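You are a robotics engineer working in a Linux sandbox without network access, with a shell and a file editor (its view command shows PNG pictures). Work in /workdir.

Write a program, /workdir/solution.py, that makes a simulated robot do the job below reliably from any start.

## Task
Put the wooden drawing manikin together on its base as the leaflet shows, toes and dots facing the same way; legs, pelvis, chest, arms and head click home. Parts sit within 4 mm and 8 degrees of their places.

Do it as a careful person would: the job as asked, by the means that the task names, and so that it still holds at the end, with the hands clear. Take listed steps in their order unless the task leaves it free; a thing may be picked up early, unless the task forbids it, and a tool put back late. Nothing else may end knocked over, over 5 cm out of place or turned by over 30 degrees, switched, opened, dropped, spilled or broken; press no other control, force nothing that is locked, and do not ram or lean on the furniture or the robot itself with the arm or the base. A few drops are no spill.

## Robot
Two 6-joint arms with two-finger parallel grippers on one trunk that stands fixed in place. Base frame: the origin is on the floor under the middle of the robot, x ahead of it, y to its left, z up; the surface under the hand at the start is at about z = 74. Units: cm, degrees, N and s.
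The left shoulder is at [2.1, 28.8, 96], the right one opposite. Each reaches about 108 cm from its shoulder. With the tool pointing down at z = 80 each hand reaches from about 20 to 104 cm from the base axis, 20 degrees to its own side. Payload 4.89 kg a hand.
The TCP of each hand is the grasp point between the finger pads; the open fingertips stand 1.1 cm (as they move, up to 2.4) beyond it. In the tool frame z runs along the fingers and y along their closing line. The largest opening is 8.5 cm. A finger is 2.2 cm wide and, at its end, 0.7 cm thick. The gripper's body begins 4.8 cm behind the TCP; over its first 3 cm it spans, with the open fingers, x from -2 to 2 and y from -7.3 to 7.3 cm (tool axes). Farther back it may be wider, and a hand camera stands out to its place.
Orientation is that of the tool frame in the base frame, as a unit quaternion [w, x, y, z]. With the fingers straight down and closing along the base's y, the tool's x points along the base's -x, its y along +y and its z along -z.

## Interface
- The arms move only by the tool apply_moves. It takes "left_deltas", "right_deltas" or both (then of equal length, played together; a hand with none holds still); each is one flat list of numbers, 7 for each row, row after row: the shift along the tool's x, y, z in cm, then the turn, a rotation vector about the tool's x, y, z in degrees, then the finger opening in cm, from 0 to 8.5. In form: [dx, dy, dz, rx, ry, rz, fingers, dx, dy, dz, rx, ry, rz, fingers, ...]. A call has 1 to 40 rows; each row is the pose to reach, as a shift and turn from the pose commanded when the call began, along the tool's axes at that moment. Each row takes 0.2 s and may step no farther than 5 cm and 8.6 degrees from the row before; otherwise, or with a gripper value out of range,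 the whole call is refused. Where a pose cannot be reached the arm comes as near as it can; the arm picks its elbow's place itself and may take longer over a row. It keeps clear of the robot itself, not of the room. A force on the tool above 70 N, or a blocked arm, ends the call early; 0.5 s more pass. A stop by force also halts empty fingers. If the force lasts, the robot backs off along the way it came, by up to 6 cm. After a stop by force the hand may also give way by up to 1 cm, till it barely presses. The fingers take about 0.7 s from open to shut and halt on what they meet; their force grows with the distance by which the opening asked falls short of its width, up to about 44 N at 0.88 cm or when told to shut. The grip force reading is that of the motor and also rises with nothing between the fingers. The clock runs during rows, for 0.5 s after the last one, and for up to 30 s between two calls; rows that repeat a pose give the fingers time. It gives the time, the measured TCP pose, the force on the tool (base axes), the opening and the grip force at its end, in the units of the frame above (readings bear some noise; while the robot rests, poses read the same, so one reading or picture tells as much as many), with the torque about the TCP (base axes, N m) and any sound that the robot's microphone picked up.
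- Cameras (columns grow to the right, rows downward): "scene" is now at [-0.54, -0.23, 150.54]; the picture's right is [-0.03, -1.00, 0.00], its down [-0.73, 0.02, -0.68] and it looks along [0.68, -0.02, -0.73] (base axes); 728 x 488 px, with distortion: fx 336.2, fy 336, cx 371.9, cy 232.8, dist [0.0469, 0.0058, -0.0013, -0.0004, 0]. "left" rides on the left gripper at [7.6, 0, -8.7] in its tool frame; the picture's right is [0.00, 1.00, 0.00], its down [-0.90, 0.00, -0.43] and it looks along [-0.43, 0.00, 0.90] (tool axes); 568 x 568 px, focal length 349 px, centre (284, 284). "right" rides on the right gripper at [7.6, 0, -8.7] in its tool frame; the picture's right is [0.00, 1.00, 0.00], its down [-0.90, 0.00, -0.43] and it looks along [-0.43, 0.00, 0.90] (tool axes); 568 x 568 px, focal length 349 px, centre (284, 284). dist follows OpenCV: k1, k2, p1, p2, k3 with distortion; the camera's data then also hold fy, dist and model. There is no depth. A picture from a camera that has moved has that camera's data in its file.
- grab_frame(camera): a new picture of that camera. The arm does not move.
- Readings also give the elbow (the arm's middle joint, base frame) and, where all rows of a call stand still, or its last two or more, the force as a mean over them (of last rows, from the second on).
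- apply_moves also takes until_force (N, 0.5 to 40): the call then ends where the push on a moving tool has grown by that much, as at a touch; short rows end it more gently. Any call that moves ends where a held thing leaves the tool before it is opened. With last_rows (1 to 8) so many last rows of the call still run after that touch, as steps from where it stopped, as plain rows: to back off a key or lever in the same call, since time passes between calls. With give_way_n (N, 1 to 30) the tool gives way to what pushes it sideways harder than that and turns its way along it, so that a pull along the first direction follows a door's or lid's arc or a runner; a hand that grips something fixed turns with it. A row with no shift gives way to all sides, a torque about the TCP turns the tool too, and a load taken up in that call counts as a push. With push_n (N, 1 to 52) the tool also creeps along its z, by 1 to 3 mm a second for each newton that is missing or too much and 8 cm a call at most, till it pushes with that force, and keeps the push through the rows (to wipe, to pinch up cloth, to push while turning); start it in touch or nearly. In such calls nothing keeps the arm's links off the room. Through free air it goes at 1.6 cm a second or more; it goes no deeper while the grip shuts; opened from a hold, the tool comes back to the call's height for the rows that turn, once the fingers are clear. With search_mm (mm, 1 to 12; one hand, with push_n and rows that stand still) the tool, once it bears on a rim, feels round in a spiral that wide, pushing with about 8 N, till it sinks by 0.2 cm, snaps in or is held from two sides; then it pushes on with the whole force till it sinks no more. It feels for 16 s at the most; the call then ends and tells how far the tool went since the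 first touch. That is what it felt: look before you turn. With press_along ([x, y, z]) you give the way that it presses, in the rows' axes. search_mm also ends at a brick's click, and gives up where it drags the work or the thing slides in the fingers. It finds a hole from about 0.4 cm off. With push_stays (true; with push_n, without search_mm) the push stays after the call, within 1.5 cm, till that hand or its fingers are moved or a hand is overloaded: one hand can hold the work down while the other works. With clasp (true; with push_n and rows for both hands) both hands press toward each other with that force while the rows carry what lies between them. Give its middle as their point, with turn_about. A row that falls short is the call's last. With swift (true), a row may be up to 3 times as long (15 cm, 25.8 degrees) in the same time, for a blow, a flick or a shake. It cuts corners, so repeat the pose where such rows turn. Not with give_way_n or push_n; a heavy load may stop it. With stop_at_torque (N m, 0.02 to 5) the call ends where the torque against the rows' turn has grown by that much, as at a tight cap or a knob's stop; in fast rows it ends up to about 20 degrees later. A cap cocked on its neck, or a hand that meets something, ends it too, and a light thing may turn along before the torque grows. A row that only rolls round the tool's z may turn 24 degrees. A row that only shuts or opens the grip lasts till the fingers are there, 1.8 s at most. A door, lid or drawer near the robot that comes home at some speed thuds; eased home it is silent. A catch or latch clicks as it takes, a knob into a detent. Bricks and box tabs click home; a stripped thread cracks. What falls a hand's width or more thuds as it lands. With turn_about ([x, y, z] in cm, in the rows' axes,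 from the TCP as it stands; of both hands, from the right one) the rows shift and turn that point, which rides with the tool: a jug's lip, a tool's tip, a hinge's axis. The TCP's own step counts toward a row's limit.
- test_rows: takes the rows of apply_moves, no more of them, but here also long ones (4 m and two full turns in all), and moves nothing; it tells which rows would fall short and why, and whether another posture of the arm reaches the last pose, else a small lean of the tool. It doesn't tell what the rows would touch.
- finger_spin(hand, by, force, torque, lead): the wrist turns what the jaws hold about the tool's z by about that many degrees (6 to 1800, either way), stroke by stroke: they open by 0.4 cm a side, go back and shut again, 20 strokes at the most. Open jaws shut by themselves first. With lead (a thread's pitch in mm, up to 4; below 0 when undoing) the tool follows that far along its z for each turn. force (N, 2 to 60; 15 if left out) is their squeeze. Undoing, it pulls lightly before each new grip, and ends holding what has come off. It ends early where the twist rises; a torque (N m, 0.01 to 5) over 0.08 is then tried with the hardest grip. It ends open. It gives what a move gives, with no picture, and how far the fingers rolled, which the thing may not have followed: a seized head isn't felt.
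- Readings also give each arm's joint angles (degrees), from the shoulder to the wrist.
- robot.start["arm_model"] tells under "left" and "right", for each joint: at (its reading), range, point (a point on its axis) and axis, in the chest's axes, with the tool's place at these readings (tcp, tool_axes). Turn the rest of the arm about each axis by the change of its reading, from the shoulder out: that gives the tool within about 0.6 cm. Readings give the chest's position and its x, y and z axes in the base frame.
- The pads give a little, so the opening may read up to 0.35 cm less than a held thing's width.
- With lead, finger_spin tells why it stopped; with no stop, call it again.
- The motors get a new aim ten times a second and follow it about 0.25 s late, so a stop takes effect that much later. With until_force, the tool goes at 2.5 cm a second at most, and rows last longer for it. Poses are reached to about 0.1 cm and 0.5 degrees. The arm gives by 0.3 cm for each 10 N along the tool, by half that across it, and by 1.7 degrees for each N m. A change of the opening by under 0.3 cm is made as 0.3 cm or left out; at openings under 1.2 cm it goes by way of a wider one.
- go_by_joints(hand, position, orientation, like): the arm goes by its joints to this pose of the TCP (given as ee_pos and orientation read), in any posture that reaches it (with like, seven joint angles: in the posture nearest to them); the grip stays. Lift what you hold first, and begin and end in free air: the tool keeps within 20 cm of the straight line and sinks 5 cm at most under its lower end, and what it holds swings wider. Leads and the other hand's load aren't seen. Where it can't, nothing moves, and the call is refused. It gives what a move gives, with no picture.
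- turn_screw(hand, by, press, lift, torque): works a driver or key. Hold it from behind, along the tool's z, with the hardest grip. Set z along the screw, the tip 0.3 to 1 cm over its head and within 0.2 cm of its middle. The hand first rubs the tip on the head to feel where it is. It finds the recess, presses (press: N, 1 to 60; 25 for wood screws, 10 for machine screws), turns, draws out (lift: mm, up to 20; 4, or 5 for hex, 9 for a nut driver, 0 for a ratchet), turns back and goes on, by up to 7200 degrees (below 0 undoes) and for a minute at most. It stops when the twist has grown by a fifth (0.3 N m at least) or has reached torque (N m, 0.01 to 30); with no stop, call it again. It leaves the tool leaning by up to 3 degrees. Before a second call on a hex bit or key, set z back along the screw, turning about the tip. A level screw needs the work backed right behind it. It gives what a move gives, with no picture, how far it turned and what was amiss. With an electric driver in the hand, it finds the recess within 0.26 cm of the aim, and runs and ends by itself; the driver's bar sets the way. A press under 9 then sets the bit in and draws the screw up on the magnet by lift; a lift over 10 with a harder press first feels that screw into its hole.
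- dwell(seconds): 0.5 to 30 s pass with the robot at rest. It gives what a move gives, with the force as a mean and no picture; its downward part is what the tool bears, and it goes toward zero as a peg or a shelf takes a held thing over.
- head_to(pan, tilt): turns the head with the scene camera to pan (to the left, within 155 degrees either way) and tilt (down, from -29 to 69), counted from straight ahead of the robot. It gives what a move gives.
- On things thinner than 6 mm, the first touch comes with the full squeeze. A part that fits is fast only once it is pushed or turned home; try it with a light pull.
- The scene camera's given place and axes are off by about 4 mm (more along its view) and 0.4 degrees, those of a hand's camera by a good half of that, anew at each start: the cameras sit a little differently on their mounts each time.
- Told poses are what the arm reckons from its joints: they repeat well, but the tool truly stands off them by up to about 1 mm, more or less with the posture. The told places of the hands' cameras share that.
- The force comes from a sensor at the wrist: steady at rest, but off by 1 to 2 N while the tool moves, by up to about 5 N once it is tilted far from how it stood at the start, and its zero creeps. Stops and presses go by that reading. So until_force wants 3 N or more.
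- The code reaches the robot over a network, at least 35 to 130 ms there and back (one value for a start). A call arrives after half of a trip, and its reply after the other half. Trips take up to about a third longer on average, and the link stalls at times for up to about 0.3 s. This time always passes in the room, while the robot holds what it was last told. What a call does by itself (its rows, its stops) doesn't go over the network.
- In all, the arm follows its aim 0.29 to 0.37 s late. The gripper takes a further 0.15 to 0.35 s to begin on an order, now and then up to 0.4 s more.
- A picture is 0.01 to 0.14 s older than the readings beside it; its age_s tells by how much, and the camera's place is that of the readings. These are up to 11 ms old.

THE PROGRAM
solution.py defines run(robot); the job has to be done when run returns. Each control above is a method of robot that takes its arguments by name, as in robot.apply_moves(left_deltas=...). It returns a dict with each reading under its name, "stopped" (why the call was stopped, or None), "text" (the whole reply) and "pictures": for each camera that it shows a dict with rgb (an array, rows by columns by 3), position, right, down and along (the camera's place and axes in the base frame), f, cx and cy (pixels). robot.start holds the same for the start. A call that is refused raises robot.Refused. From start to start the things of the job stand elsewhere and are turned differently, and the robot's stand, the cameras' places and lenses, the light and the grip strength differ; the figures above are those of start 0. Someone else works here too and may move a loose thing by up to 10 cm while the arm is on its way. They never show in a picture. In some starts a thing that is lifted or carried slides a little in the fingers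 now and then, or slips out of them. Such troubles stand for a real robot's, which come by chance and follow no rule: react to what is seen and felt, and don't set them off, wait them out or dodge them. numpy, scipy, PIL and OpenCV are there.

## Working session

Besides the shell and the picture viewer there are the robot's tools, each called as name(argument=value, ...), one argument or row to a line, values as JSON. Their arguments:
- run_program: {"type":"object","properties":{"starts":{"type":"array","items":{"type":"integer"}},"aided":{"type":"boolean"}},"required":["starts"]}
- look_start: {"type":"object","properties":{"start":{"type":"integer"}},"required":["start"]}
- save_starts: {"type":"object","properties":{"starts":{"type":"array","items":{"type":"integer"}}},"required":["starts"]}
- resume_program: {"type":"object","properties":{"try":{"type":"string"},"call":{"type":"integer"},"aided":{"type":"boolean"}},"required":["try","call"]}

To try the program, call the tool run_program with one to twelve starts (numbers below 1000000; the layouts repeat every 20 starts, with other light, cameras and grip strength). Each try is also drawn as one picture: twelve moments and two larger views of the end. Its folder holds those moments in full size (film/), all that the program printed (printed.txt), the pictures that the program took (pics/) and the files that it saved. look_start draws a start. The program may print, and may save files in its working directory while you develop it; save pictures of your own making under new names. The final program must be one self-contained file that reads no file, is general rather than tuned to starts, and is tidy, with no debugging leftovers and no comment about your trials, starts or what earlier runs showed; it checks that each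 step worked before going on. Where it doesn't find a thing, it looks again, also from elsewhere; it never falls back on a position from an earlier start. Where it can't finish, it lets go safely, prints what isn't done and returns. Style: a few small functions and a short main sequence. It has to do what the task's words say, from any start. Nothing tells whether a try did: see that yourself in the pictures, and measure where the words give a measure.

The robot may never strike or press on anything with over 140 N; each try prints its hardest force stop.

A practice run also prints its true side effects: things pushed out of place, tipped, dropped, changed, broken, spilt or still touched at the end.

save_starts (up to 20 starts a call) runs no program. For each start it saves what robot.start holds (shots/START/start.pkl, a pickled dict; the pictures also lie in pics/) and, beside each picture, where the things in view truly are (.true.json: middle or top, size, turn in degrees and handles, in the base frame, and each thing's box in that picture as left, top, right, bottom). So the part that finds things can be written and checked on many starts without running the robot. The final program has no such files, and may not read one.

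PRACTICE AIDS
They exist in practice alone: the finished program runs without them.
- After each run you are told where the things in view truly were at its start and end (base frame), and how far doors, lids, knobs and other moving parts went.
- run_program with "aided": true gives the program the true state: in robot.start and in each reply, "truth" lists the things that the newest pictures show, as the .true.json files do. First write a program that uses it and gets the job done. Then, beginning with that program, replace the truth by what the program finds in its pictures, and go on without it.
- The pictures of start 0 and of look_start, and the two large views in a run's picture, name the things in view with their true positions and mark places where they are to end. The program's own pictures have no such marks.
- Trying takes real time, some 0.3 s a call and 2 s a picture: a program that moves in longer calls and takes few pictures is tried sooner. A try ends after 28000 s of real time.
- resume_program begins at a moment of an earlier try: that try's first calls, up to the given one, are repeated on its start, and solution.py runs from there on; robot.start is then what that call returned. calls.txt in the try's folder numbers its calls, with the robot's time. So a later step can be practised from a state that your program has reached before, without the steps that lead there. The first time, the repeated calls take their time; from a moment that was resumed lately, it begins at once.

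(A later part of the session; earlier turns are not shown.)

```bash
cd /workdir && cat src/20_arms.py src/30_vision.py src/40_rig.py src/50_find.py
```

```text
# ---------------------------------------------------------------- the robot's build

JOINT_RANGE = np.array([[-165, 165], [-90, 107], [12, 158], [-60, 267], [14, 163], [-170, 170]])
CAMERA = frame([-.903, 0, -.429], [-.429, 0, .903], [7.6, 0, -8.7])


def posture(hand, joints):
    """The points along an arm from the shoulder to the last joint, and the tool's pose."""
    s, q = SIDE[hand], np.radians(joints)
    out = np.array([np.cos(q[0]), -s * np.sin(q[0]), 0])
    inward = s * np.array([out[1], -out[0], 0])
    pitch = q[1] + q[2] - q[3]
    upper, lower, normal, link = (np.sin(a) * out + np.cos(a) * UP for a in (q[1], q[1] + q[2], pitch, pitch + np.pi / 2))
    root = np.array([6, 42 * s, 96])
    elbow = root + 42.5 * upper
    wrist = elbow + 39.2 * lower
    hub = wrist + 13.4 * inward + 10 * link
    z = np.cos(q[4]) * inward - np.sin(q[4]) * normal
    x = s * np.sin(q[5]) * np.cross(z, link) - np.cos(q[5]) * link
    points = np.array([root + 13.8 * inward, elbow + 13.8 * inward, elbow, wrist, wrist + 13.4 * inward, hub])
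    return points, pose(np.c_[x, np.cross(z, x), z], hub + 24.2 * z)


def joints_for(hand, T, spare=0):
    """The six joint angles that give a tool pose, or None if it can't be reached with so many degrees to spare."""
    s, x, z = SIDE[hand], T[:3, 0], T[:3, 2]
    hub = T[:3, 3] - 24.2 * z - [6, 42 * s, 96]
    bearing = np.arctan2(hub[1], hub[0]) + s * np.arcsin(13.4 / max(norm(hub[:2]), 13.4))
    out = np.array([np.cos(bearing), np.sin(bearing), 0])
    pitch = np.arctan2(-z @ out, -z[2])
    link = np.cos(pitch) * out - np.sin(pitch) * UP
    u, v = (hub - 10 * link) @ out, (hub - 10 * link)[2]
    bend = np.arccos(np.clip((u * u + v * v - 42.5 ** 2 - 39.2 ** 2) / (2 * 42.5 * 39.2), -1, 1))
    lean = np.arctan2(u, v) - np.arctan2(39.2 * np.sin(bend), 42.5 + 39.2 * np.cos(bend))
    swing = np.arccos(np.clip(s * (z[0] * out[1] - z[1] * out[0]), -1, 1))
    roll = np.arctan2(s * x @ np.cross(z, link), -x @ link)
    q = np.degrees([-s * bearing, lean, bend, lean + bend - pitch, swing, roll])
    return q if np.all((q > JOINT_RANGE[:, 0] + spare * np.array([1, 1, 3, 1, .5, 1])) & (q < JOINT_RANGE[:, 1] - spare)) else None


def fingertip(opening):
    """How far the fingertips stand beyond the TCP."""
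    return np.sqrt(5.7 ** 2 - (opening / 2 - .6) ** 2) - 3.3


def hand_balls(opening):
    """Balls (x, y, z, radius) that cover the hand, in the tool's axes."""
    tip, w = fingertip(opening), opening / 2
    finger = [(x, w + .36, tip - d, .36) for x in (-.8, 0, .8) for d in (.3, .9)]
    finger += [(x, w + .55, tip - d, .58) for x in (-.55, .55) for d in (1.6, 2.4, 3.2)]
    finger += [(0, w + 1.3, tip - 4.6, 1.5), (0, w + 2.2, tip - 6, 2), (0, w / 2 + 3.2, -6.5, 2.1), (0, 4.4, -8.5, 2.1)]
    body = [(0, 0, z, 4.2) for z in (-9.5, -13, -17, -21)] + [(0, 0, -26, 5), (5, 0, -11.5, 2.5), (8.1, 0, -9.8, 3)]
    return np.array(finger + [(x, -y, z, r) for x, y, z, r in finger] + body)


def arm_balls(hand, joints, tool_balls):
    """Balls that cover a whole arm, in the base frame."""
    points, T = posture(hand, joints)
    links = [np.c_[np.linspace(a, b, n), np.full(n, r)]
             for a, b, n, r in zip(points, points[1:], (7, 3, 8, 4, 3), (6.5, 7, 5.2, 5.2, 5.2))]
    return np.vstack(links + [np.c_[apply(T, tool_balls[:, :3]), tool_balls[:, 3]]])


def hand_pieces(opening):
    """Convex pieces that hide as much from a camera as the hand does."""
    tip, w = fingertip(opening), opening / 2
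    pad = block((tip + .08, 1.2, w - .12, w + .85, 0), (tip - 3.9, 1.3, w - .12, w + 1.6, 0))
    knuckle = block((tip - 3.7, 1.7, w - .12, w + 2.2, 0), (tip - 5.6, 2.1, w - .12, w + 3.6, 0), (-7.5, 2.1, .3, 6.5, 0))
    return [pad, knuckle, pad * [1, -1, 1], knuckle * [1, -1, 1]]


# ---------------------------------------------------------------- fitting models to pictures

LYING = (1, 1, .15, 3, 3, 15)
STANDING = (.5, .5, .1, .3, .3, 3)
SETTLED = (.2, .2, .1, .3, .3, .5)
HELD = (.3, .3, .3, 2, 2, 2)
FIXED = (.02, .02, .02, .02, .02, .02)


class Body:
    """A part that is taken to be at a pose, give or take the spread (cm along and degrees about x, y and z)."""

    def __init__(self, part, at, spread):
        self.part, self.at = part, at
        self.guess = shift(apply(at, part.middle))
        self.pivot = inv(at) @ self.guess
        self.spread = np.r_[spread[:3], np.radians(spread[3:])]
        self.match = 0


class View:
    """A picture, the pose of its camera, and the fingers that stand in it."""

    def __init__(self, picture, mount_error, fingers):
        self.rgb = picture["rgb"].astype(np.float32)
        self.camera = frame(picture["down"], picture["along"], picture["position"]) @ mount_error
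        self.focal, self.centre = picture["f"], np.array([picture["cx"], picture["cy"]]) - .5
        self.fingers = [(FINGER, piece) for piece in fingers]

    def pixels(self, points):
        p = apply(inv(self.camera), points)
        return p[..., :2] / np.maximum(p[..., 2:], .5) * self.focal + self.centre

    def on_plane(self, pixels, z):
        """Where the rays through these pixels meet a level plane."""
        rays = np.insert((pixels - self.centre) / self.focal, 2, 1, -1) @ self.camera[:3, :3].T
        return self.camera[:3, 3] + rays * (z - self.camera[2, 3]) / np.minimum(rays[..., 2:], -.01)

    def inside(self, pixels, border=0):
        return np.all((pixels >= border) & (pixels <= np.array(self.rgb.shape[1::-1]) - 1 - border), -1)

    def facing(self, pieces, at):
        """The pieces of a part at this pose, without the holes that are turned away."""
        eye = apply(inv(at), self.camera[:3, 3])
        return [(stuff, apply(at, points)) for stuff, points in pieces
                if stuff != HOLE or unit(eye - points[0])[2] * (1 if points[0, 2] else -1) > .2]

    def colours(self, pixels):
        return cv2.remap(self.rgb, pixels.astype(np.float32), None, cv2.INTER_LINEAR, borderMode=cv2.BORDER_REPLICATE)


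def warmth(rgb):
    return np.log(rgb + 10) @ [1, .25, -1]


def paint(image, pixels, value):
    """Fills the convex hull of the pixels, and returns its corners' indices."""
    hull = cv2.convexHull(pixels.astype(np.float32), returnPoints=False)[:, 0]
    cv2.fillConvexPoly(image, np.round(pixels[hull] * 16).astype(np.int32), value, shift=4)
    return hull


def pick_out(image, pixels):
    at = np.clip(pixels + .5, 0, np.array(image.shape[1::-1]) - 1).astype(int)
    return image[at[..., 1], at[..., 0]]


def outline(view, bodies):
    """Points on the outlines that should show: rows of position, normal in the picture, stuff, stuff behind, body."""
    eye = view.camera[:3, 3]
    pieces = [(stuff, points, -1) for stuff, points in view.fingers]
    pieces += [(*piece, k) for k, body in enumerate(bodies) for piece in view.facing(body.part.pieces, body.at)]
    base = [k for k, body in enumerate(bodies) if body.part not in ORDER]
    pieces.sort(key=lambda p: -np.inf if p[2] in base and p[0] in (STAINED, HOLE) else -norm(p[1].mean(0) - eye))
    stuffs = np.array([p[0] for p in pieces] + [NOTHING])
    owner = np.full(view.rgb.shape[:2], -1, np.int32)
    hulls = [world[paint(owner, view.pixels(world), i)] for i, (_, world, _) in enumerate(pieces)]
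    rows = [np.zeros((0, 8))]
    for i, ((stuff, _, k), hull) in enumerate(zip(pieces, hulls)):
        if stuff == FINGER:
            continue
        loop = np.vstack([hull, hull[:1]])
        sides = np.diff(view.pixels(loop), axis=0)
        ends = np.r_[0, np.cumsum(norm(sides, axis=1))]
        s = np.arange(.5, min(ends[-1], 3000), 6 if stuff == STAINED else 3)
        points = np.transpose([np.interp(s, ends, c) for c in loop.T])
        j = np.searchsorted(ends, s) - 1
        normals, at = sides[j, ::-1] * [1, -1] / np.diff(ends)[j, None], view.pixels(points)
        near, far = (stuffs[pick_out(owner, at + d * normals)] for d in (1.5, 3.5))
        clear = np.isin(near, (WOOD, STAINED) if stuff == HOLE else (NOTHING, STAINED, HOLE))
        seen = view.inside(at, 6) & (pick_out(owner, at - 1.5 * normals) == i) & clear & (near == far)
        if base and k not in base:
            x, y, z = apply(inv(bodies[base[0]].at), points).T
            seen &= (z > 1.9) | (np.hypot(x, y) > 6.4)
        rows.append(np.c_[points, normals, np.full(len(s), stuff), near, np.full(len(s), k)][seen])
    return np.vstack(rows)


def edge_offsets(view, rows, reach):
    """How many pixels outside of each outline point the picture has a fitting edge; NaN where it has none."""
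    normals, stuff, behind = rows[:, None, 3:5], rows[:, 5:6], rows[:, 6:7]
    steps = np.arange(-reach - 3, reach + 3.1, .5)
    line = view.pixels(rows[:, None, :3]) + steps[:, None] * normals
    rgb = np.mean([view.colours(line + a * normals[..., ::-1] * [1, -1]) for a in (-1, 0, 1)], 0)
    slope = norm(rgb[:, 8:-4] + rgb[:, 7:-5] - rgb[:, 5:-7] - rgb[:, 4:-8], axis=2) / 2
    within, without = rgb[:, 1:-11], rgb[:, 11:-1]
    brighter = within.sum(2) > without.sum(2)
    warmer = np.clip((warmth(within) - warmth(without)) / .15, 0, 1)
    yellower = np.clip(np.log((within + 10) / (without + 10)) @ [-1, 2, -1] / .1, 0, 1)
    score = slope * np.select([stuff == HOLE, stuff == STEEL, stuff == STAINED, behind == NOTHING],
                              [~brighter, .6, warmer, np.maximum(warmer, yellower)], np.maximum(brighter, yellower))
    score = score[:, 1:-1] * (slope[:, 1:-1] >= np.maximum(slope[:, 2:], slope[:, :-2]))
    best, each = (score / (1 + (steps[7:-7] / reach) ** 2)).argmax(1), np.arange(len(rows))
    a, b, c = (slope[each, best + i] for i in range(3))
    return np.where(score[each, best] > 14, steps[7 + best] + .25 * (a - c) / np.minimum(a - 2 * b + c, -1e-3), np.nan)


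def fit(bodies, views, reaches=(18, 12, 8, 5, 3, 2, 2), mount_spread=1e-4):
    """Moves the bodies till their outlines lie on the pictures' edges, and notes what share of each does.

    Each camera may be off a little, and all alike by mount_spread; that shared error is returned.
    """
    told = [view.camera for view in views]
    spread = np.concatenate([b.spread for b in bodies] + [np.repeat([.05, .001], 3)] * len(views)
                            + [np.repeat([1, .02], 3) * mount_spread])
    state = np.zeros((len(spread) // 6, 6))
    for reach in reaches:
        state[:len(bodies)] = [untwist(inv(b.guess) @ b.at @ b.pivot) for b in bodies]
        lhs, rhs = np.diag(spread ** -2), -state.ravel() / spread ** 2
        tally = np.zeros((2, len(bodies)))
        for v, view in enumerate(views, len(bodies)):
            rows = outline(view, bodies)
            if not len(rows):
                continue
            offsets, which = edge_offsets(view, rows, reach), rows[:, 7].astype(int)
            tally += [np.bincount(which, w, len(bodies)) for w in (np.abs(offsets) < 1, None)]
            p, normals = apply(inv(view.camera), rows[:, :3]), rows[:, 3:5]
            pull = np.c_[normals, -(normals * p[:, :2]).sum(1) / p[:, 2]] * view.focal / p[:, 2:]
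            J = np.zeros((len(rows),) + state.shape)
            J[:, v] = J[:, -1] = -np.c_[pull, np.cross(p, pull)]
            for k, body in enumerate(bodies):
                M, own = inv(body.at @ body.pivot) @ view.camera, which == k
                local = pull[own] @ M[:3, :3].T
                J[own, k] = np.c_[local, np.cross(apply(M, p[own]), local)]
            J = J.reshape(len(rows), -1)
            weight = np.nan_to_num(2 / (1 + (offsets / max(.5, reach / 4)) ** 2))
            lhs, rhs = lhs + J.T @ (J * weight[:, None]), rhs + J.T @ (weight * np.nan_to_num(offsets))
        step = np.linalg.solve(lhs, rhs).reshape(state.shape)
        state += step
        for k, body in enumerate(bodies):
            body.at = body.at @ body.pivot @ twist(step[k]) @ inv(body.pivot)
            body.match = tally[0, k] / max(tally[1, k], 15)
        for v, (view, camera) in enumerate(zip(views, told), len(bodies)):
            view.camera = camera @ twist(state[v] + state[-1])
    for view, camera in zip(views, told):
        view.camera = camera
    return twist(state[-1])


def search(body, others, views, motions):
    """The few of many motions that bring a body's outline onto the most edges, each unlike the better ones."""
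    scores = np.zeros(len(motions))
    for view in views:
        rows = outline(view, [body] + others)
        rows = rows[(rows[:, 7] == 0) & (rows[:, 5] != HOLE)][::3]
        rgb = cv2.GaussianBlur(view.rgb, (0, 0), 1.5)
        slopes = np.stack(np.gradient(np.dstack([rgb.mean(2) / 3, warmth(rgb) / .015]), axis=(1, 0)), -1)
        slopes *= ~cover(view, view.fingers)[..., None, None] / np.hypot(norm(slopes, axis=-1, keepdims=True), 1)
        for some in np.array_split(np.arange(len(motions)), 40):
            points = rows[:, :3] @ motions[some, :3, :3].transpose(0, 2, 1) + motions[some, None, :3, 3]
            light, warm = np.einsum("mpcd,pd->cmp", pick_out(slopes, view.pixels(points)), rows[:, 3:5])
            scores[some] += (light ** 4 - warm ** 3).sum(1)
    ranked = motions[np.argsort(-scores)[:500]]
    marks = np.array([apply(motion @ body.at, body.part.skin[::50]) for motion in ranked])
    return [ranked[k] for k in range(len(ranked)) if np.all(norm(marks[:k] - marks[k], axis=2).max(1) > .3)][:3]


# ---------------------------------------------------------------- moving and looking

DETOURS = [(0, 0, 0), (0, 0, 8), (0, 0, 18), (0, 0, 30), (-14, 0, 8), (0, 16, 8), (0, -16, 8), (-24, 0, 22)]
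ALL_ROUND = np.array([0, 30, -30, 60, -60, 90, -90, 120, -120, 150, -150, 180])


class Rig:
    """The robot, and what it knows of the things round it."""

    def __init__(self, robot):
        self.robot, self.reading, self.heard = robot, robot.start, ""
        self.asked = dict.fromkeys(SIDE, 8.5)
        self.commanded = {hand: (self.tool(hand), 1) for hand in SIDE}
        self.mount_error = dict.fromkeys(SIDE, np.eye(4))
        self.loose, self.held, self.lay = {}, {}, {}
        self.base, self.done, self.faults = None, 0, []
        self.leaflets, self.work_area = np.zeros((0, 3)), None

    def figure(self, spread=STANDING):
        return Body(figure_of(self.done), self.base, spread)

    def things(self):
        return self.loose if self.base is None else {**self.loose, figure_of(self.done): self.base}

    def tool(self, hand):
        w, x, y, z = self.reading[hand + "_orientation"]
        return pose(Rotation.from_quat([x, y, z, w]).as_matrix(), self.reading[hand + "_ee_pos"])

    def joints(self, hand):
        return np.delete(self.reading[hand + "_joint angles"], 2)

    def opening(self, hand):
        return self.reading[hand + "_gripper_width"]

    def force(self, hand):
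        return np.array(self.reading[hand + "_contact_force"])

    def play(self, hand, poses, **options):
        """Takes the tool through poses that lie a row apart; False if it was stopped.

        Rows count from the commanded pose. The readings scatter round it, so it is kept as their running mean.
        """
        for first in range(0, len(poses), 22):
            some, (commanded, count) = poses[first:first + 22], self.commanded[hand]
            steps = [untwist(inv(commanded) @ T) for T in some + some[-1:] * 2]
            rows = [np.r_[v[:3], np.degrees(v[3:]), self.asked[hand]] for v in steps]
            try:
                self.reading = self.robot.apply_moves(**{hand + "_deltas": np.ravel(rows).tolist()}, **options)
            except self.robot.Refused as refusal:
                raise Trouble(f"a move was refused: {refusal}")
            self.heard += str(self.reading.get("heard", ""))
            on_course = not self.reading["stopped"] and np.all(apart(some[-1], self.tool(hand)) < [.3, 1.5])
            count = min(count + 1, 12) if on_course else 1
            self.commanded[hand] = some[-1] @ twist(untwist(inv(some[-1]) @ self.tool(hand)) / count), count
            for holder in self.held:
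                if self.opening(holder) < .7:
                    raise Dropped(f"the {self.held.pop(holder)[0].name} is no longer in the fingers")
            if self.reading["stopped"]:
                return False
        return True

    def glide(self, hand, goal, step=1.5, **options):
        """Takes the tool along a straight line; False if it was stopped."""
        start = self.commanded[hand][0]
        count = int(np.max(apart(start, goal) / [step, 3])) + 1
        way = untwist(inv(start) @ goal)
        return self.play(hand, [start @ twist(way * (k + 1) / count) for k in range(count)], **options)

    def nudge(self, hand, by, **options):
        return self.glide(hand, shift(by) @ self.commanded[hand][0], **options)

    def set_fingers(self, hand, opening):
        self.asked[hand] = float(np.clip(opening, 0, 8.5))
        self.play(hand, [self.commanded[hand][0]] * 2)

    def look(self, hand):
        picture = self.robot.grab_frame(camera=hand)["pictures"][hand]
        fingers = [apply(self.tool(h), piece) for h in SIDE for piece in hand_pieces(self.opening(h))]
        ahead = [piece for piece in fingers if np.min((piece - picture["position"]) @ picture["along"]) > 1]
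        return View(picture, self.mount_error[hand], ahead)

    def load(self, hand):
        """Balls that cover a hand and what it holds."""
        balls = hand_balls(self.opening(hand))
        if hand in self.held:
            part, in_hand = self.held[hand]
            balls = np.vstack([balls, np.insert(apply(in_hand, part.skin[::9]), 3, .3, 1)])
        return balls

    def room(self, hand, ignore=None, other_joints=None, berth=0):
        """A function that tells how much room an arm has at given joint angles, with given balls for its hand.

        The figure counts as wider by the berth.
        """
        things = [apply(at, part.skin) for part, at in self.things().items() if part is not ignore]
        things += [apply(self.base @ part.place, part.skin[::9]) + berth * side
                   for part in ORDER[:self.done] for side in (X, -X, Y, -Y, UP) if berth]
        tree = cKDTree(np.vstack([self.leaflets, [0, 0, 0], *things]))
        other = np.zeros((1, 4)) if other_joints is None else arm_balls(OTHER[hand], other_joints, self.load(OTHER[hand]))

        def gap(joints, tool_balls):
            if joints is None:
                return -np.inf
            balls = arm_balls(hand, joints, tool_balls)
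            return np.min([tree.query(balls[:, :3], distance_upper_bound=11)[0], balls[:, 2] - TABLE + .3,
                           np.min(cdist(balls[:, :3], other[:, :3]) - 1.4 * other[:, 3], 1)] - balls[:, 3])
        return gap

    def route(self, hand, goal):
        """Tool poses along a clear way to the goal, the closer together the less room there is, or None."""
        start, gap, balls = self.tool(hand), self.room(hand, None, self.joints(OTHER[hand])), self.load(hand)
        end_gaps = np.array([gap(self.joints(hand), balls), gap(joints_for(hand, goal), balls)])
        stops = [shift(by) @ T for T in (start, goal) for by in DETOURS + [-9 * T[:3, 2]]]
        angles = [self.joints(hand)] + [joints_for(hand, T) for T in stops[1:]]

        def between(i, j, straight, share):
            T = posture(hand, angles[i] + share * (angles[j] - angles[i]))[1]
            return pose(T[:3, :3], (stops[i] + share * (stops[j] - stops[i]))[:3, 3]) if straight else T

        @cache
        def stretch(i, j, straight):
            poses, share, last = [], 0, angles[i]
            while share < 1:
                T = between(i, j, straight, share)
                q = joints_for(hand, T)
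                room = gap(q, balls)
                if room < min(2, *(end_gaps - .3 + .2 * norm((T - [start, goal])[:, :3, 3], axis=1))) or norm(q - last) > 30:
                    return None
                poses, last = poses + [T], q
                length = 100 * np.max(apart(T, between(i, j, straight, share + .01)) / [1, 1.8])
                share += min(np.clip(room, .5, 3.8) / (length + .01), 10 / (np.abs(angles[j] - angles[i]).max() + .01))
            return poses

        def cost(path):
            points = np.array([stops[i][:3, 3] for i in path])
            off_table = (self.work_area.find_simplex(points[:, :2]) < 0).sum() if hand in self.held else 0
            return norm(np.diff(points, axis=0), axis=1).sum() + 30 * off_table

        n, usable = len(stops) // 2, [i for i, q in enumerate(angles) if q is not None and end_gaps[1] > 0]
        paths = [list(dict.fromkeys([0, i, j, n])) for i, j in product(usable, usable) if i < n <= j]
        for straight, path in product((True, False), sorted(paths, key=cost)):
            if all(stretch(i, j, straight) for i, j in zip(path, path[1:])):
                return [T for i, j in zip(path, path[1:]) for T in stretch(i, j, straight)][1:] + [goal]
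        return None

    def travel(self, hand, goal, poses=None):
        """Takes the tool through free air to the goal."""
        poses = poses or self.route(hand, goal)
        if poses is None:
            raise Trouble(f"the {hand} hand has no clear way")
        if not self.play(hand, poses) or np.any(apart(self.tool(hand), goal) > [1, 3]):
            raise Trouble(f"the {hand} hand did not arrive: {self.reading['stopped']}")

    def park(self, hand):
        rest = frame(Y, -UP, [50, 48 * SIDE[hand], TABLE + 30])
        if np.any(apart(self.tool(hand), rest) > [2, 5]):
            self.travel(hand, rest)

    def view_of(self, hand, target, distances, bearings, dips):
        """Looks at the target with an empty hand's camera, from the first of these places that it can get to."""
        gap = self.room(hand, None, self.joints(OTHER[hand]))
        for distance, bearing, dip in product(distances, bearings, dips):
            look = turn(UP, bearing) @ turn(Y, dip)
            goal = shift(target) @ look @ shift(-distance * X) @ turn(Y, -13) @ frame(UP, X, 0) @ inv(CAMERA)
            if gap(joints_for(hand, goal), hand_balls(8.5)) > 2 and (poses := self.route(hand, goal)):
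                self.travel(hand, goal, poses)
                if self.asked[hand] < 8.5:
                    self.set_fingers(hand, 8.5)
                return self.look(hand)
        raise Trouble(f"the {hand} camera can't get a view")


# ---------------------------------------------------------------- finding things

def wood_masks(view):
    """The pixels of pale wood and of stained wood, told by their tint against what lies round them."""
    ground = cv2.medianBlur(view.rgb[4::8, 4::8].astype(np.uint8), 35)
    ground = cv2.resize(ground, view.rgb.shape[1::-1]).astype(np.float32)
    r, g, b = np.log((cv2.GaussianBlur(view.rgb, (0, 0), .8) + 10) / (ground + 10)).transpose(2, 0, 1)
    stained = cv2.medianBlur(((r - b > .25) & (r - g > .08 + .5 * (g - b))).astype(np.uint8), 7) > 0
    return (r - b + .5 * g > .26) & ~stained, stained


def paper_mask(view):
    """The pixels of large white sheets, with the drawings on them."""
    darkest = cv2.GaussianBlur(view.rgb, (0, 0), 1).min(2)
    white = (darkest > 1.55 * np.median(darkest[:400:4, ::4])) & (warmth(view.rgb) < np.median(warmth(view.rgb)) + .32)
    sheets = np.zeros(white.shape, np.uint8)
    for patch in patches(white):
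        if patch.sum() > 45 * (view.focal / (view.camera[2, 3] - TABLE)) ** 2:
            paint(sheets, np.argwhere(patch)[:, ::-1].copy(), 1)
    return sheets > 0


def patches(mask):
    solid = cv2.morphologyEx(mask.astype(np.uint8), cv2.MORPH_OPEN, None)
    count, labels, stats, _ = cv2.connectedComponentsWithStats(solid)
    return [labels == k for k in range(1, count) if stats[k, cv2.CC_STAT_AREA] > 150]


def cover(view, pieces, at=np.eye(4), grow=0):
    """The pixels in which these pieces show, without their pins and holes."""
    image = np.zeros(view.rgb.shape[:2], np.uint8)
    for stuff, points in view.facing(pieces, at):
        if stuff != STEEL:
            paint(image, view.pixels(points), int(stuff != HOLE))
    return cv2.dilate(image, None, iterations=grow) > 0


def guesses(view, patch, parts):
    """The parts and resting poses whose shapes are most like a patch of the picture."""
    centre = np.argwhere(patch).mean(0)[::-1]
    spot = view.on_plane(centre, TABLE + 1.2)
    scale = 5 * apply(inv(view.camera), spot)[2] / view.focal
    image = cv2.warpAffine(patch.astype(np.float32), np.c_[np.eye(2) * scale, 80 - centre * scale], (160, 160))
    ranked = []
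    for part, rest in ((part, rest) for part in parts for rest in part.rests):
        half, tries = int(part.radius * 6.5) + 3, []
        for yaw in range(0, 360, 12):
            at = shift(spot - 1.2 * UP) @ turn(UP, yaw) @ rest
            shape = np.zeros((2 * half, 2 * half), np.float32)
            for points in (points for stuff, points in part.pieces if stuff != STEEL):
                paint(shape, (view.pixels(apply(at, points)) - centre) * scale + half, 1)
            if not .25 < shape.sum() / (image.sum() + 1) < 2:
                break
            _, shared, _, corner = cv2.minMaxLoc(cv2.matchTemplate(image, shape, cv2.TM_CCORR))
            moved = view.on_plane(centre + (np.array(corner) + half - 80) / scale, spot[2]) - spot
            tries.append((shared / (shape.sum() + image.sum() - shared), part, shift(moved) @ at))
        ranked += [b for a, b, c in zip(tries[-1:] + tries, tries, tries[1:] + tries) if b[0] >= max(a[0], c[0])]
    ranked.sort(key=lambda guess: -guess[0])
    return [(part, at) for k, (_, part, at) in enumerate(ranked)
            if sum(p is part and np.allclose(T[2], at[2]) for _, p, T in ranked[:k]) < 2][:10]


def sight_parts(view, done, base):
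    """Which loose parts lie where in a picture, as (certainty, body), with so many parts done on a base at this pose."""
    taken = [cover(view, part.pieces, base @ part.place, 4) for part in ORDER[:done]]
    todo, found = patches(wood_masks(view)[0] & ~np.any(taken + [cover(view, view.fingers), paper_mask(view)], 0)), []
    while todo:
        patch, rated = todo.pop(), []
        for body in (Body(part, at, LYING) for part, at in guesses(view, patch, ORDER[done:])):
            fit([body], [view], (8, 5, 3, 2, 2))
            shape = cover(view, body.part.pieces, body.at)
            steepness = unit(view.camera[:3, 3] - body.guess[:3, 3])[2]
            rated.append(((body.match * steepness) ** .5 * (shape & patch).sum() / (shape | patch).sum(), body))
        certainty, body = max(rated, key=lambda pair: pair[0], default=(0, None))
        if certainty > .4 and body.match > .55:
            found.append((certainty, body))
            todo += patches(patch & ~cover(view, body.part.pieces, body.at, 2))
    return found


def sight_base(view, done):
    """Where a picture shows the base, as (certainty, body): empty pockets are dark, and the parts on it are pale."""
    pale = [p for part in ORDER[:done] for p in apply(part.place, part.skin[::20])]
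    dark = [leg.place[:3, 3] + [0, y, .6] for leg in ORDER[done:2] for y in np.linspace(-2.8, .6, 12)]

    def contrast(at):
        return pick_out(view.rgb, view.pixels(apply(at, pale + dark))).sum(1) @ np.repeat([1, -1], [len(pale), len(dark)])

    found = []
    for patch in patches(wood_masks(view)[1]):
        for _, at in guesses(view, patch, [BASE])[:1]:
            disc = Body(BASE, at, STANDING)
            fit([disc], [view])
            body = Body(figure_of(done), max((disc.at @ turn(UP, yaw) for yaw in range(0, 360, 3)), key=contrast), STANDING)
            fit([body], [view], (5, 3, 2, 2))
            shape = cover(view, BASE.pieces[:1], body.at)
            whole = view.inside(view.pixels(apply(body.at, BASE.skin))).mean()
            found.append((body.match ** .5 * whole * (shape & patch).sum() / (shape | patch).sum(), body))
    return found


def right_way_round(part, at, views):
    """The pose of a block, turned about if its dot shows on the back or is missing on the front."""
    def evidence(T):
        dot = apply(T, DOTS[part])
        marks = apply(T, np.array([0 * X, X, -X, UP, -UP]) * .65 + DOTS[part])
        shades = [pick_out(view.rgb, view.pixels(marks)).sum(1) for view in views
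                  if unit(dot - view.camera[:3, 3]) @ T[:3, 1] > .3]
        return sum(.7 - shade[0] / np.median(shade) for shade in shades)
    return max((at, at @ turn(UP, 180)), key=evidence) if part in DOTS else at
```

```bash
cd /workdir && cat dev/fake.py dev/t13.py dev/drop.py dev/common.py dev/sub.py dev/dbg.py dev/log.py
```

```text
# dry run of the whole plan with a perfect kinematic robot and perfect vision
exec(open('/workdir/dev/common.py').read())
import traceback
class Fake:
    class Refused(Exception): pass
    def __init__(s,i):
        s.start=pickle.load(open(f'/workdir/shots/{i}/start.pkl','rb')); s.r=dict(s.start); s.r['stopped']=None; s.T={h:mkrig(i).tool(h) for h in SIDE}; s.t=0; s.n=0; s.carry=[]
    def apply_moves(s,**k):
        h='left' if 'left_deltas' in k else 'right'; rows=np.reshape(k[h+'_deltas'],(-1,7)); prev=T0=s.T[h]; s.n+=1
        for r in rows:
            T=T0@twist(np.r_[r[:3],np.radians(r[3:6])]); assert np.all(apart(prev,T)<[5,8.6]),apart(prev,T); prev=T; s.t+=.2
            if h in s.rig.held: p,ih=s.rig.held[h]; s.carry.append((p.name,*apply(T@ih,p.middle)))
        q=joints_for(h,T,-1); assert q is not None,'unreachable'
        s.T[h]=T; x,y,z,w=Rotation.from_matrix(T[:3,:3]).as_quat(); s.t+=.7
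        s.r.update({h+'_ee_pos':T[:3,3],h+'_orientation':[w,x,y,z],h+'_joint angles':np.insert(q,2,0),h+'_gripper_width':4 if r[6]==3.5 else r[6] or s.width,'time_s':s.t}); return dict(s.r)
def debug(*a): pass
def say(*a): pass
def checkpoint(*a): pass
class V:
    def __init__(s,c): s.camera=c
Rig.look=lambda s,h: V(s.tool(h)@CAMERA)
def fit(bodies,*a,**k):
    for b in bodies: b.match=1
    return np.eye(4)
def examine(rig,part): rig.robot.width=part.grip.width; close_views(rig,part)
def press(rig,hand,d): rig.nudge(hand,.3*UP); rig.heard="snap"
import os
if os.environ.get('RIM'):
    _n=Counter(); _lower=lower
    def lower(rig,hand):
        p=rig.held[hand][0]; _n[p]+=1
        return p.entry if _n[p]<5 else _lower(rig,hand)
OUT=[]
def wrap(n,f):
    g=globals()[n]
    def w(*a,**k): OUT.append(f(*a)); return g(*a,**k)
    globals()[n]=w
short=lambda p:''.join(w[0] for w in p.name.split()).upper()
wrap('move_aside',lambda r,p,*a:'mv'+short(p)); wrap('slide_base',lambda *a:'slide')
def obs(rig,way,_):
    c=rig.tool(OTHER[way.hand])@CAMERA; p=rig.held[way.hand][0]; d=(rig.base@p.place@p.joint)[:3,3]+p.entry*UP-c[:3,3]; z=rig.tool(way.hand)[:3,2]
    return '%s:%s%.0f(%.0f/%.0f/%.0f)'%(short(p),way.hand[0],np.degrees(np.arcsin(-z[2])),norm(d),(heading(d)-heading(z)+180)%360-180,np.degrees(np.arcsin(-unit(d)[2])))
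wrap('line_up',obs)
LEAF={0:(106.9,12.9,-87),1:(112.1,33.9,-88),2:(108.8,17.1,-71),3:(108,31.9,-93),4:(110,20,-97),5:(105.2,10.4,-89),6:(105.5,14.6,-78),7:(108,22,-90),8:(115.8,-1.9,-94),9:(103.4,24.3,-108)}
_print=print
def print(*a,**k): pass
def dry(i,jitter=None):
    R=Fake(i); rig=R.rig=Rig(R); rig.loose=load(i); OUT.clear(); t=time.time()
    if jitter is not None:
        rng=np.random.default_rng(jitter)
        for p,at in rig.loose.items():
            c=apply(at,p.middle)*[1,1,0]; rig.loose[p]=shift(c)@turn(UP,rng.uniform(-180,180) if p in (BASE,PELVIS,CHEST,HEAD) else rng.uniform(-20,20))@shift(-c)@at
    rig.work_area=Delaunay(np.vstack([apply(at,p.skin[::9])[:,:2] for p,at in rig.loose.items()])); rig.base=rig.loose.pop(BASE)
    x,y,a=LEAF[i]; cells=apply(shift([x,y,74])@turn(UP,a+90),list(product(range(-9,20,2),range(-20,21,2),[0]))); rig.leaflets=np.vstack([cells+[h/4,0,h] for h in range(0,30,2)])
    try:
        for h in SIDE: rig.park(h)
        build(rig)
        for h in SIDE: rig.park(h)
    except Exception as e: OUT.append('!!! %r '%e+'<'.join(f.name for f in traceback.extract_tb(e.__traceback__)[::-1][:5]))
    C=np.array([c[1:] for c in R.carry] or [[0,0,0]])
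    _print(i,jitter,rig.base[:2,3].round(),'cpu',round(time.time()-t),'t',round(R.t),'n',R.n,'minx %.0f (edge %.0f) maxz %.0f'%(C[:,0].min(),rig.work_area.points[:,0].min(),C[:,2].max()),*OUT,flush=True)
    return R
if __name__=='__main__':
    for a in sys.argv[1:]: dry(*map(int,a.split(':')))
exec(open('/workdir/dev/fake.py').read().split("if __name__")[0])
rig=mkrig(5); x,y,a=LEAF[5]; cells=apply(shift([x,y,74])@turn(UP,a+90),list(product(range(-9,20,2),range(-20,21,2),[0]))); rig.leaflets=np.vstack([cells+[h/4,0,h] for h in range(0,30,2)])
for bx,by in ((73,3),(78,3),(66,10)):
  rig.base=shift([bx,by,74])@turn(UP,-22); _print(bx,by)
  for k,p in enumerate(ORDER):
    rig.done=k; out=[]
    for r in p.rests:
        W=ways_home(rig,p,shift([70,30,74])@r); out.append('%s:%s'%(r[2,:3].round(1),dict(Counter(w.hand[0] for w in W))))
    _print('  ',p.name,*out)
rig.base=shift([73,3,74])@turn(UP,-22)
for p in (BENT_ARM,STRAIGHT_ARM):
    rig.done=ORDER.index(p); at=shift([70,30,74])@p.rests[1]
    for hold in part_holds(p,at):
        tool=rig.base@p.place@hold
        for h in SIDE:
            q=joints_for(h,tool,5)
            if q is not None and rig.room(h,p)(q,hand_balls(p.grip.width))>.25: _print(p.name,h,'head %.0f slope %.0f'%(heading(tool[:3,2]),np.degrees(np.arcsin(-tool[2,2]))),'cam',hold[:3,0].round(1),q.round())
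# forced drops, once for each part, over the figure
_dropped, _line_up = set(), line_up
def line_up(rig, way, aside):
    part = rig.held[way.hand][0]
    if part not in _dropped:
        _dropped.add(part)
        rng = np.random.default_rng(int(abs(rig.robot.start['left_ee_pos'][0]) * 100) + len(_dropped) + int(rig.robot.start['pictures']['left']['rgb'].sum()))
        r = rng.choice([0, 2, 4]) if not part.is_round else 0
        rig.nudge(way.hand, .5 * UP * (r > 0))
        rig.nudge(way.hand, -r * unit(rig.tool(way.hand)[:3, 2] * [1, 1, 0]), step=.5)
        print('FORCED DROP', part.name, r)
        rig.set_fingers(way.hand, rig.opening(way.hand) + 1)
        rig.set_fingers(way.hand, 0)
        rig.nudge(way.hand, r * unit(rig.tool(way.hand)[:3, 2] * [1, 1, 0]), step=.5)
    return _line_up(rig, way, aside)
import glob,sys,json
sys.path.insert(0,'/workdir/dev')
for f in sorted(glob.glob('/workdir/src/*.py'))+['/workdir/dev/dbg.py']: exec(compile(open(f).read(),f,'exec'))
from mont import mont
def load(i):
    d={}
    for f in glob.glob(f'/workdir/shots/{i%20}/pics/*.true.json'):
        j=json.load(open(f))
        for t in (j if isinstance(j,list) else j.get('things',[])): d[t['name']]=t
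    return {TRUE[n]:truth_pose(t) for n,t in d.items() if n in TRUE}
def mkview(d):
    v=View.__new__(View); v.__dict__.update(d); v.rgb=v.rgb.astype(np.float32); return v
def mkrig(i=5):
    class R: start=pickle.load(open(f'/workdir/shots/{i%20}/start.pkl','rb'))
    return Rig(R)
SURVEYS={int(f.split('start')[1].split('/')[0]):f for f in sorted(glob.glob('/workdir/runs/011_*/survey.pkl'))}
from PIL import Image
PARTS={p.name:p for p in TRUE.values()}
def rec(r,n):
    d=pickle.load(open(glob.glob(f'/workdir/runs/{r}/d{int(n):03d}.pkl')[0],'rb'))
    P=dict(PARTS,figure=figure_of(d['done'][0]) if d.get('done') else BASE)
    return [mkview(v) for v in d['views']],[(P[n],g,at) for n,g,at in d['bodies']]
def show(ims,c=3,s=1,labels=None): mont([Image.fromarray(np.asarray(i).astype(np.uint8)) for i in ims],c,'/workdir/pics/m.png',s,labels)
def sub(f,a,b):
    f='/workdir/src/'+f if not f.startswith('/') else f
    import glob; f=glob.glob(f+'*')[0]
    s=open(f).read(); assert s.count(a)==1,(f,a,s.count(a)); open(f,'w').write(s.replace(a,b))


# ======== dev only
import pickle, time
np.set_printoptions(suppress=True, precision=3, linewidth=160)
TRUE = {'manikin base': BASE, 'straight leg': STRAIGHT_LEG, 'bent leg': BENT_LEG, 'pelvis block': PELVIS, 'waist ball': WAIST, 'chest block': CHEST,
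        'straight arm': STRAIGHT_ARM, 'bent arm': BENT_ARM, 'manikin head': HEAD}
def truth_pose(t):
    n = t['name']; ti = t['tilt']
    R = turn(UP, t['yaw']) @ (turn(Y, ti) if n == 'straight leg' else turn(Y, -ti) if n == 'bent leg' else turn(X, -ti) if 'arm' in n else turn(X, ti))
    return shift(t['centre']) @ R @ shift(-TRUE[n].middle)
def overlay(view, bodies, size=568, zoom=True):
    rows = outline(view, bodies)
    if not len(rows): return cv2.resize(view.rgb.astype(np.uint8), (size, size))
    q = view.pixels(rows[:, :3]); off = edge_offsets(view, rows, 2)
    lo, hi = (q.min(0), q.max(0)) if zoom else (np.zeros(2), np.full(2, 528.)); c = (lo + hi) / 2; s = size / ((hi - lo).max() + 40)
    im = cv2.warpAffine(view.rgb.astype(np.uint8), np.array([[s, 0, size / 2 - s * c[0]], [0, s, size / 2 - s * c[1]]]), (size, size), flags=cv2.INTER_CUBIC)
    for _, f in view.fingers:
        h = cv2.convexHull(view.pixels(f).astype(np.float32))[:, 0]
        cv2.polylines(im, [np.round((h - c) * s + size / 2).astype(np.int32)], True, (0, 120, 255))
    for p, o in zip(q, off): cv2.circle(im, tuple(int(x) for x in np.round((p - c) * s + size / 2)), 1, (0, 255, 0) if abs(o) < 1.5 else (255, 0, 0), -1)
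    return im
def tw(T):
    v = untwist(T); return '[%.2f %.2f %.2f | %.1f %.1f %.1f]' % (*v[:3], *np.degrees(v[3:]))
def truth(rig, cam='scene'):
    return {TRUE[t['name']]: t for t in rig.robot.grab_frame(camera=cam)['truth'] if t['name'] in TRUE}
def say(rig, hand, tag=''):
    r = rig.reading
    print(tag, 't', r['time_s'], rig.tool(hand)[:3, 3], 'F', r[hand + '_contact_force'], 'T', r[hand + '_wrist_torque'], 'w', rig.opening(hand), 'g', r[hand + '_grasp_force'], 'stop', (r['stopped'] or '')[:18], {k: v for k, v in r.items() if 'sound' in k or 'heard' in k})
LOG = []
def debug(tag, views, bodies, extra=None):
    n = len(LOG)
    print(n, tag, *[f"{b.part.name} m={b.match:.2f} d={tw(inv(b.guess) @ b.at @ b.pivot)}" for b in bodies[:1]], *[f"{b.match:.2f}" for b in bodies[1:]], '' if extra is None else tw(extra))
    LOG.append(tag)
    pickle.dump(dict(tag=tag, views=[dict(vars(v), rgb=v.rgb.astype(np.uint8)) for v in views], done=[k for k in range(9) for b in bodies if b.part is figure_of(k)], bodies=[(b.part.name, b.guess @ inv(b.pivot), b.at) for b in bodies]), open(f'd{n:03d}.pkl', 'wb'))
    cv2.imwrite(f'd{n:03d}.jpg', np.hstack([overlay(v, bodies, 500) for v in views])[..., ::-1])
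def checkpoint(rig, tag):
    name = lambda d: {p.name: v for p, v in d.items()}
    print('=====', tag, 'robot time', rig.reading['time_s'], 'cpu', round(time.process_time()))
    pickle.dump(dict(t=rig.reading['time_s'], loose=name(rig.loose), base=rig.base, done=rig.done, mount_error=rig.mount_error, leaflets=rig.leaflets, asked=rig.asked,
                     work=None if rig.work_area is None else rig.work_area.points), open(f'ck_{tag.replace(" ", "_")}.pkl', 'wb'))
def restore(rig):
    if 'STATE' not in globals(): return False
    import base64
    s = pickle.loads(base64.b64decode(STATE)); P = {p.name: p for p in TRUE.values()}
    rig.loose = {P[n]: v for n, v in s['loose'].items()}; rig.base, rig.done = s['base'], s['done']
    rig.mount_error, rig.leaflets, rig.asked, rig.work_area = s['mount_error'], s['leaflets'], s['asked'], Delaunay(s['work'])
    return True
SKIP_PRESS = []
import builtins
def print(*a):
    with open('log.txt', 'a') as f: builtins.print(*a, file=f)
    if str(a[0]).startswith(('Trouble', 'The man', 'Not done')): builtins.print(*a)
```

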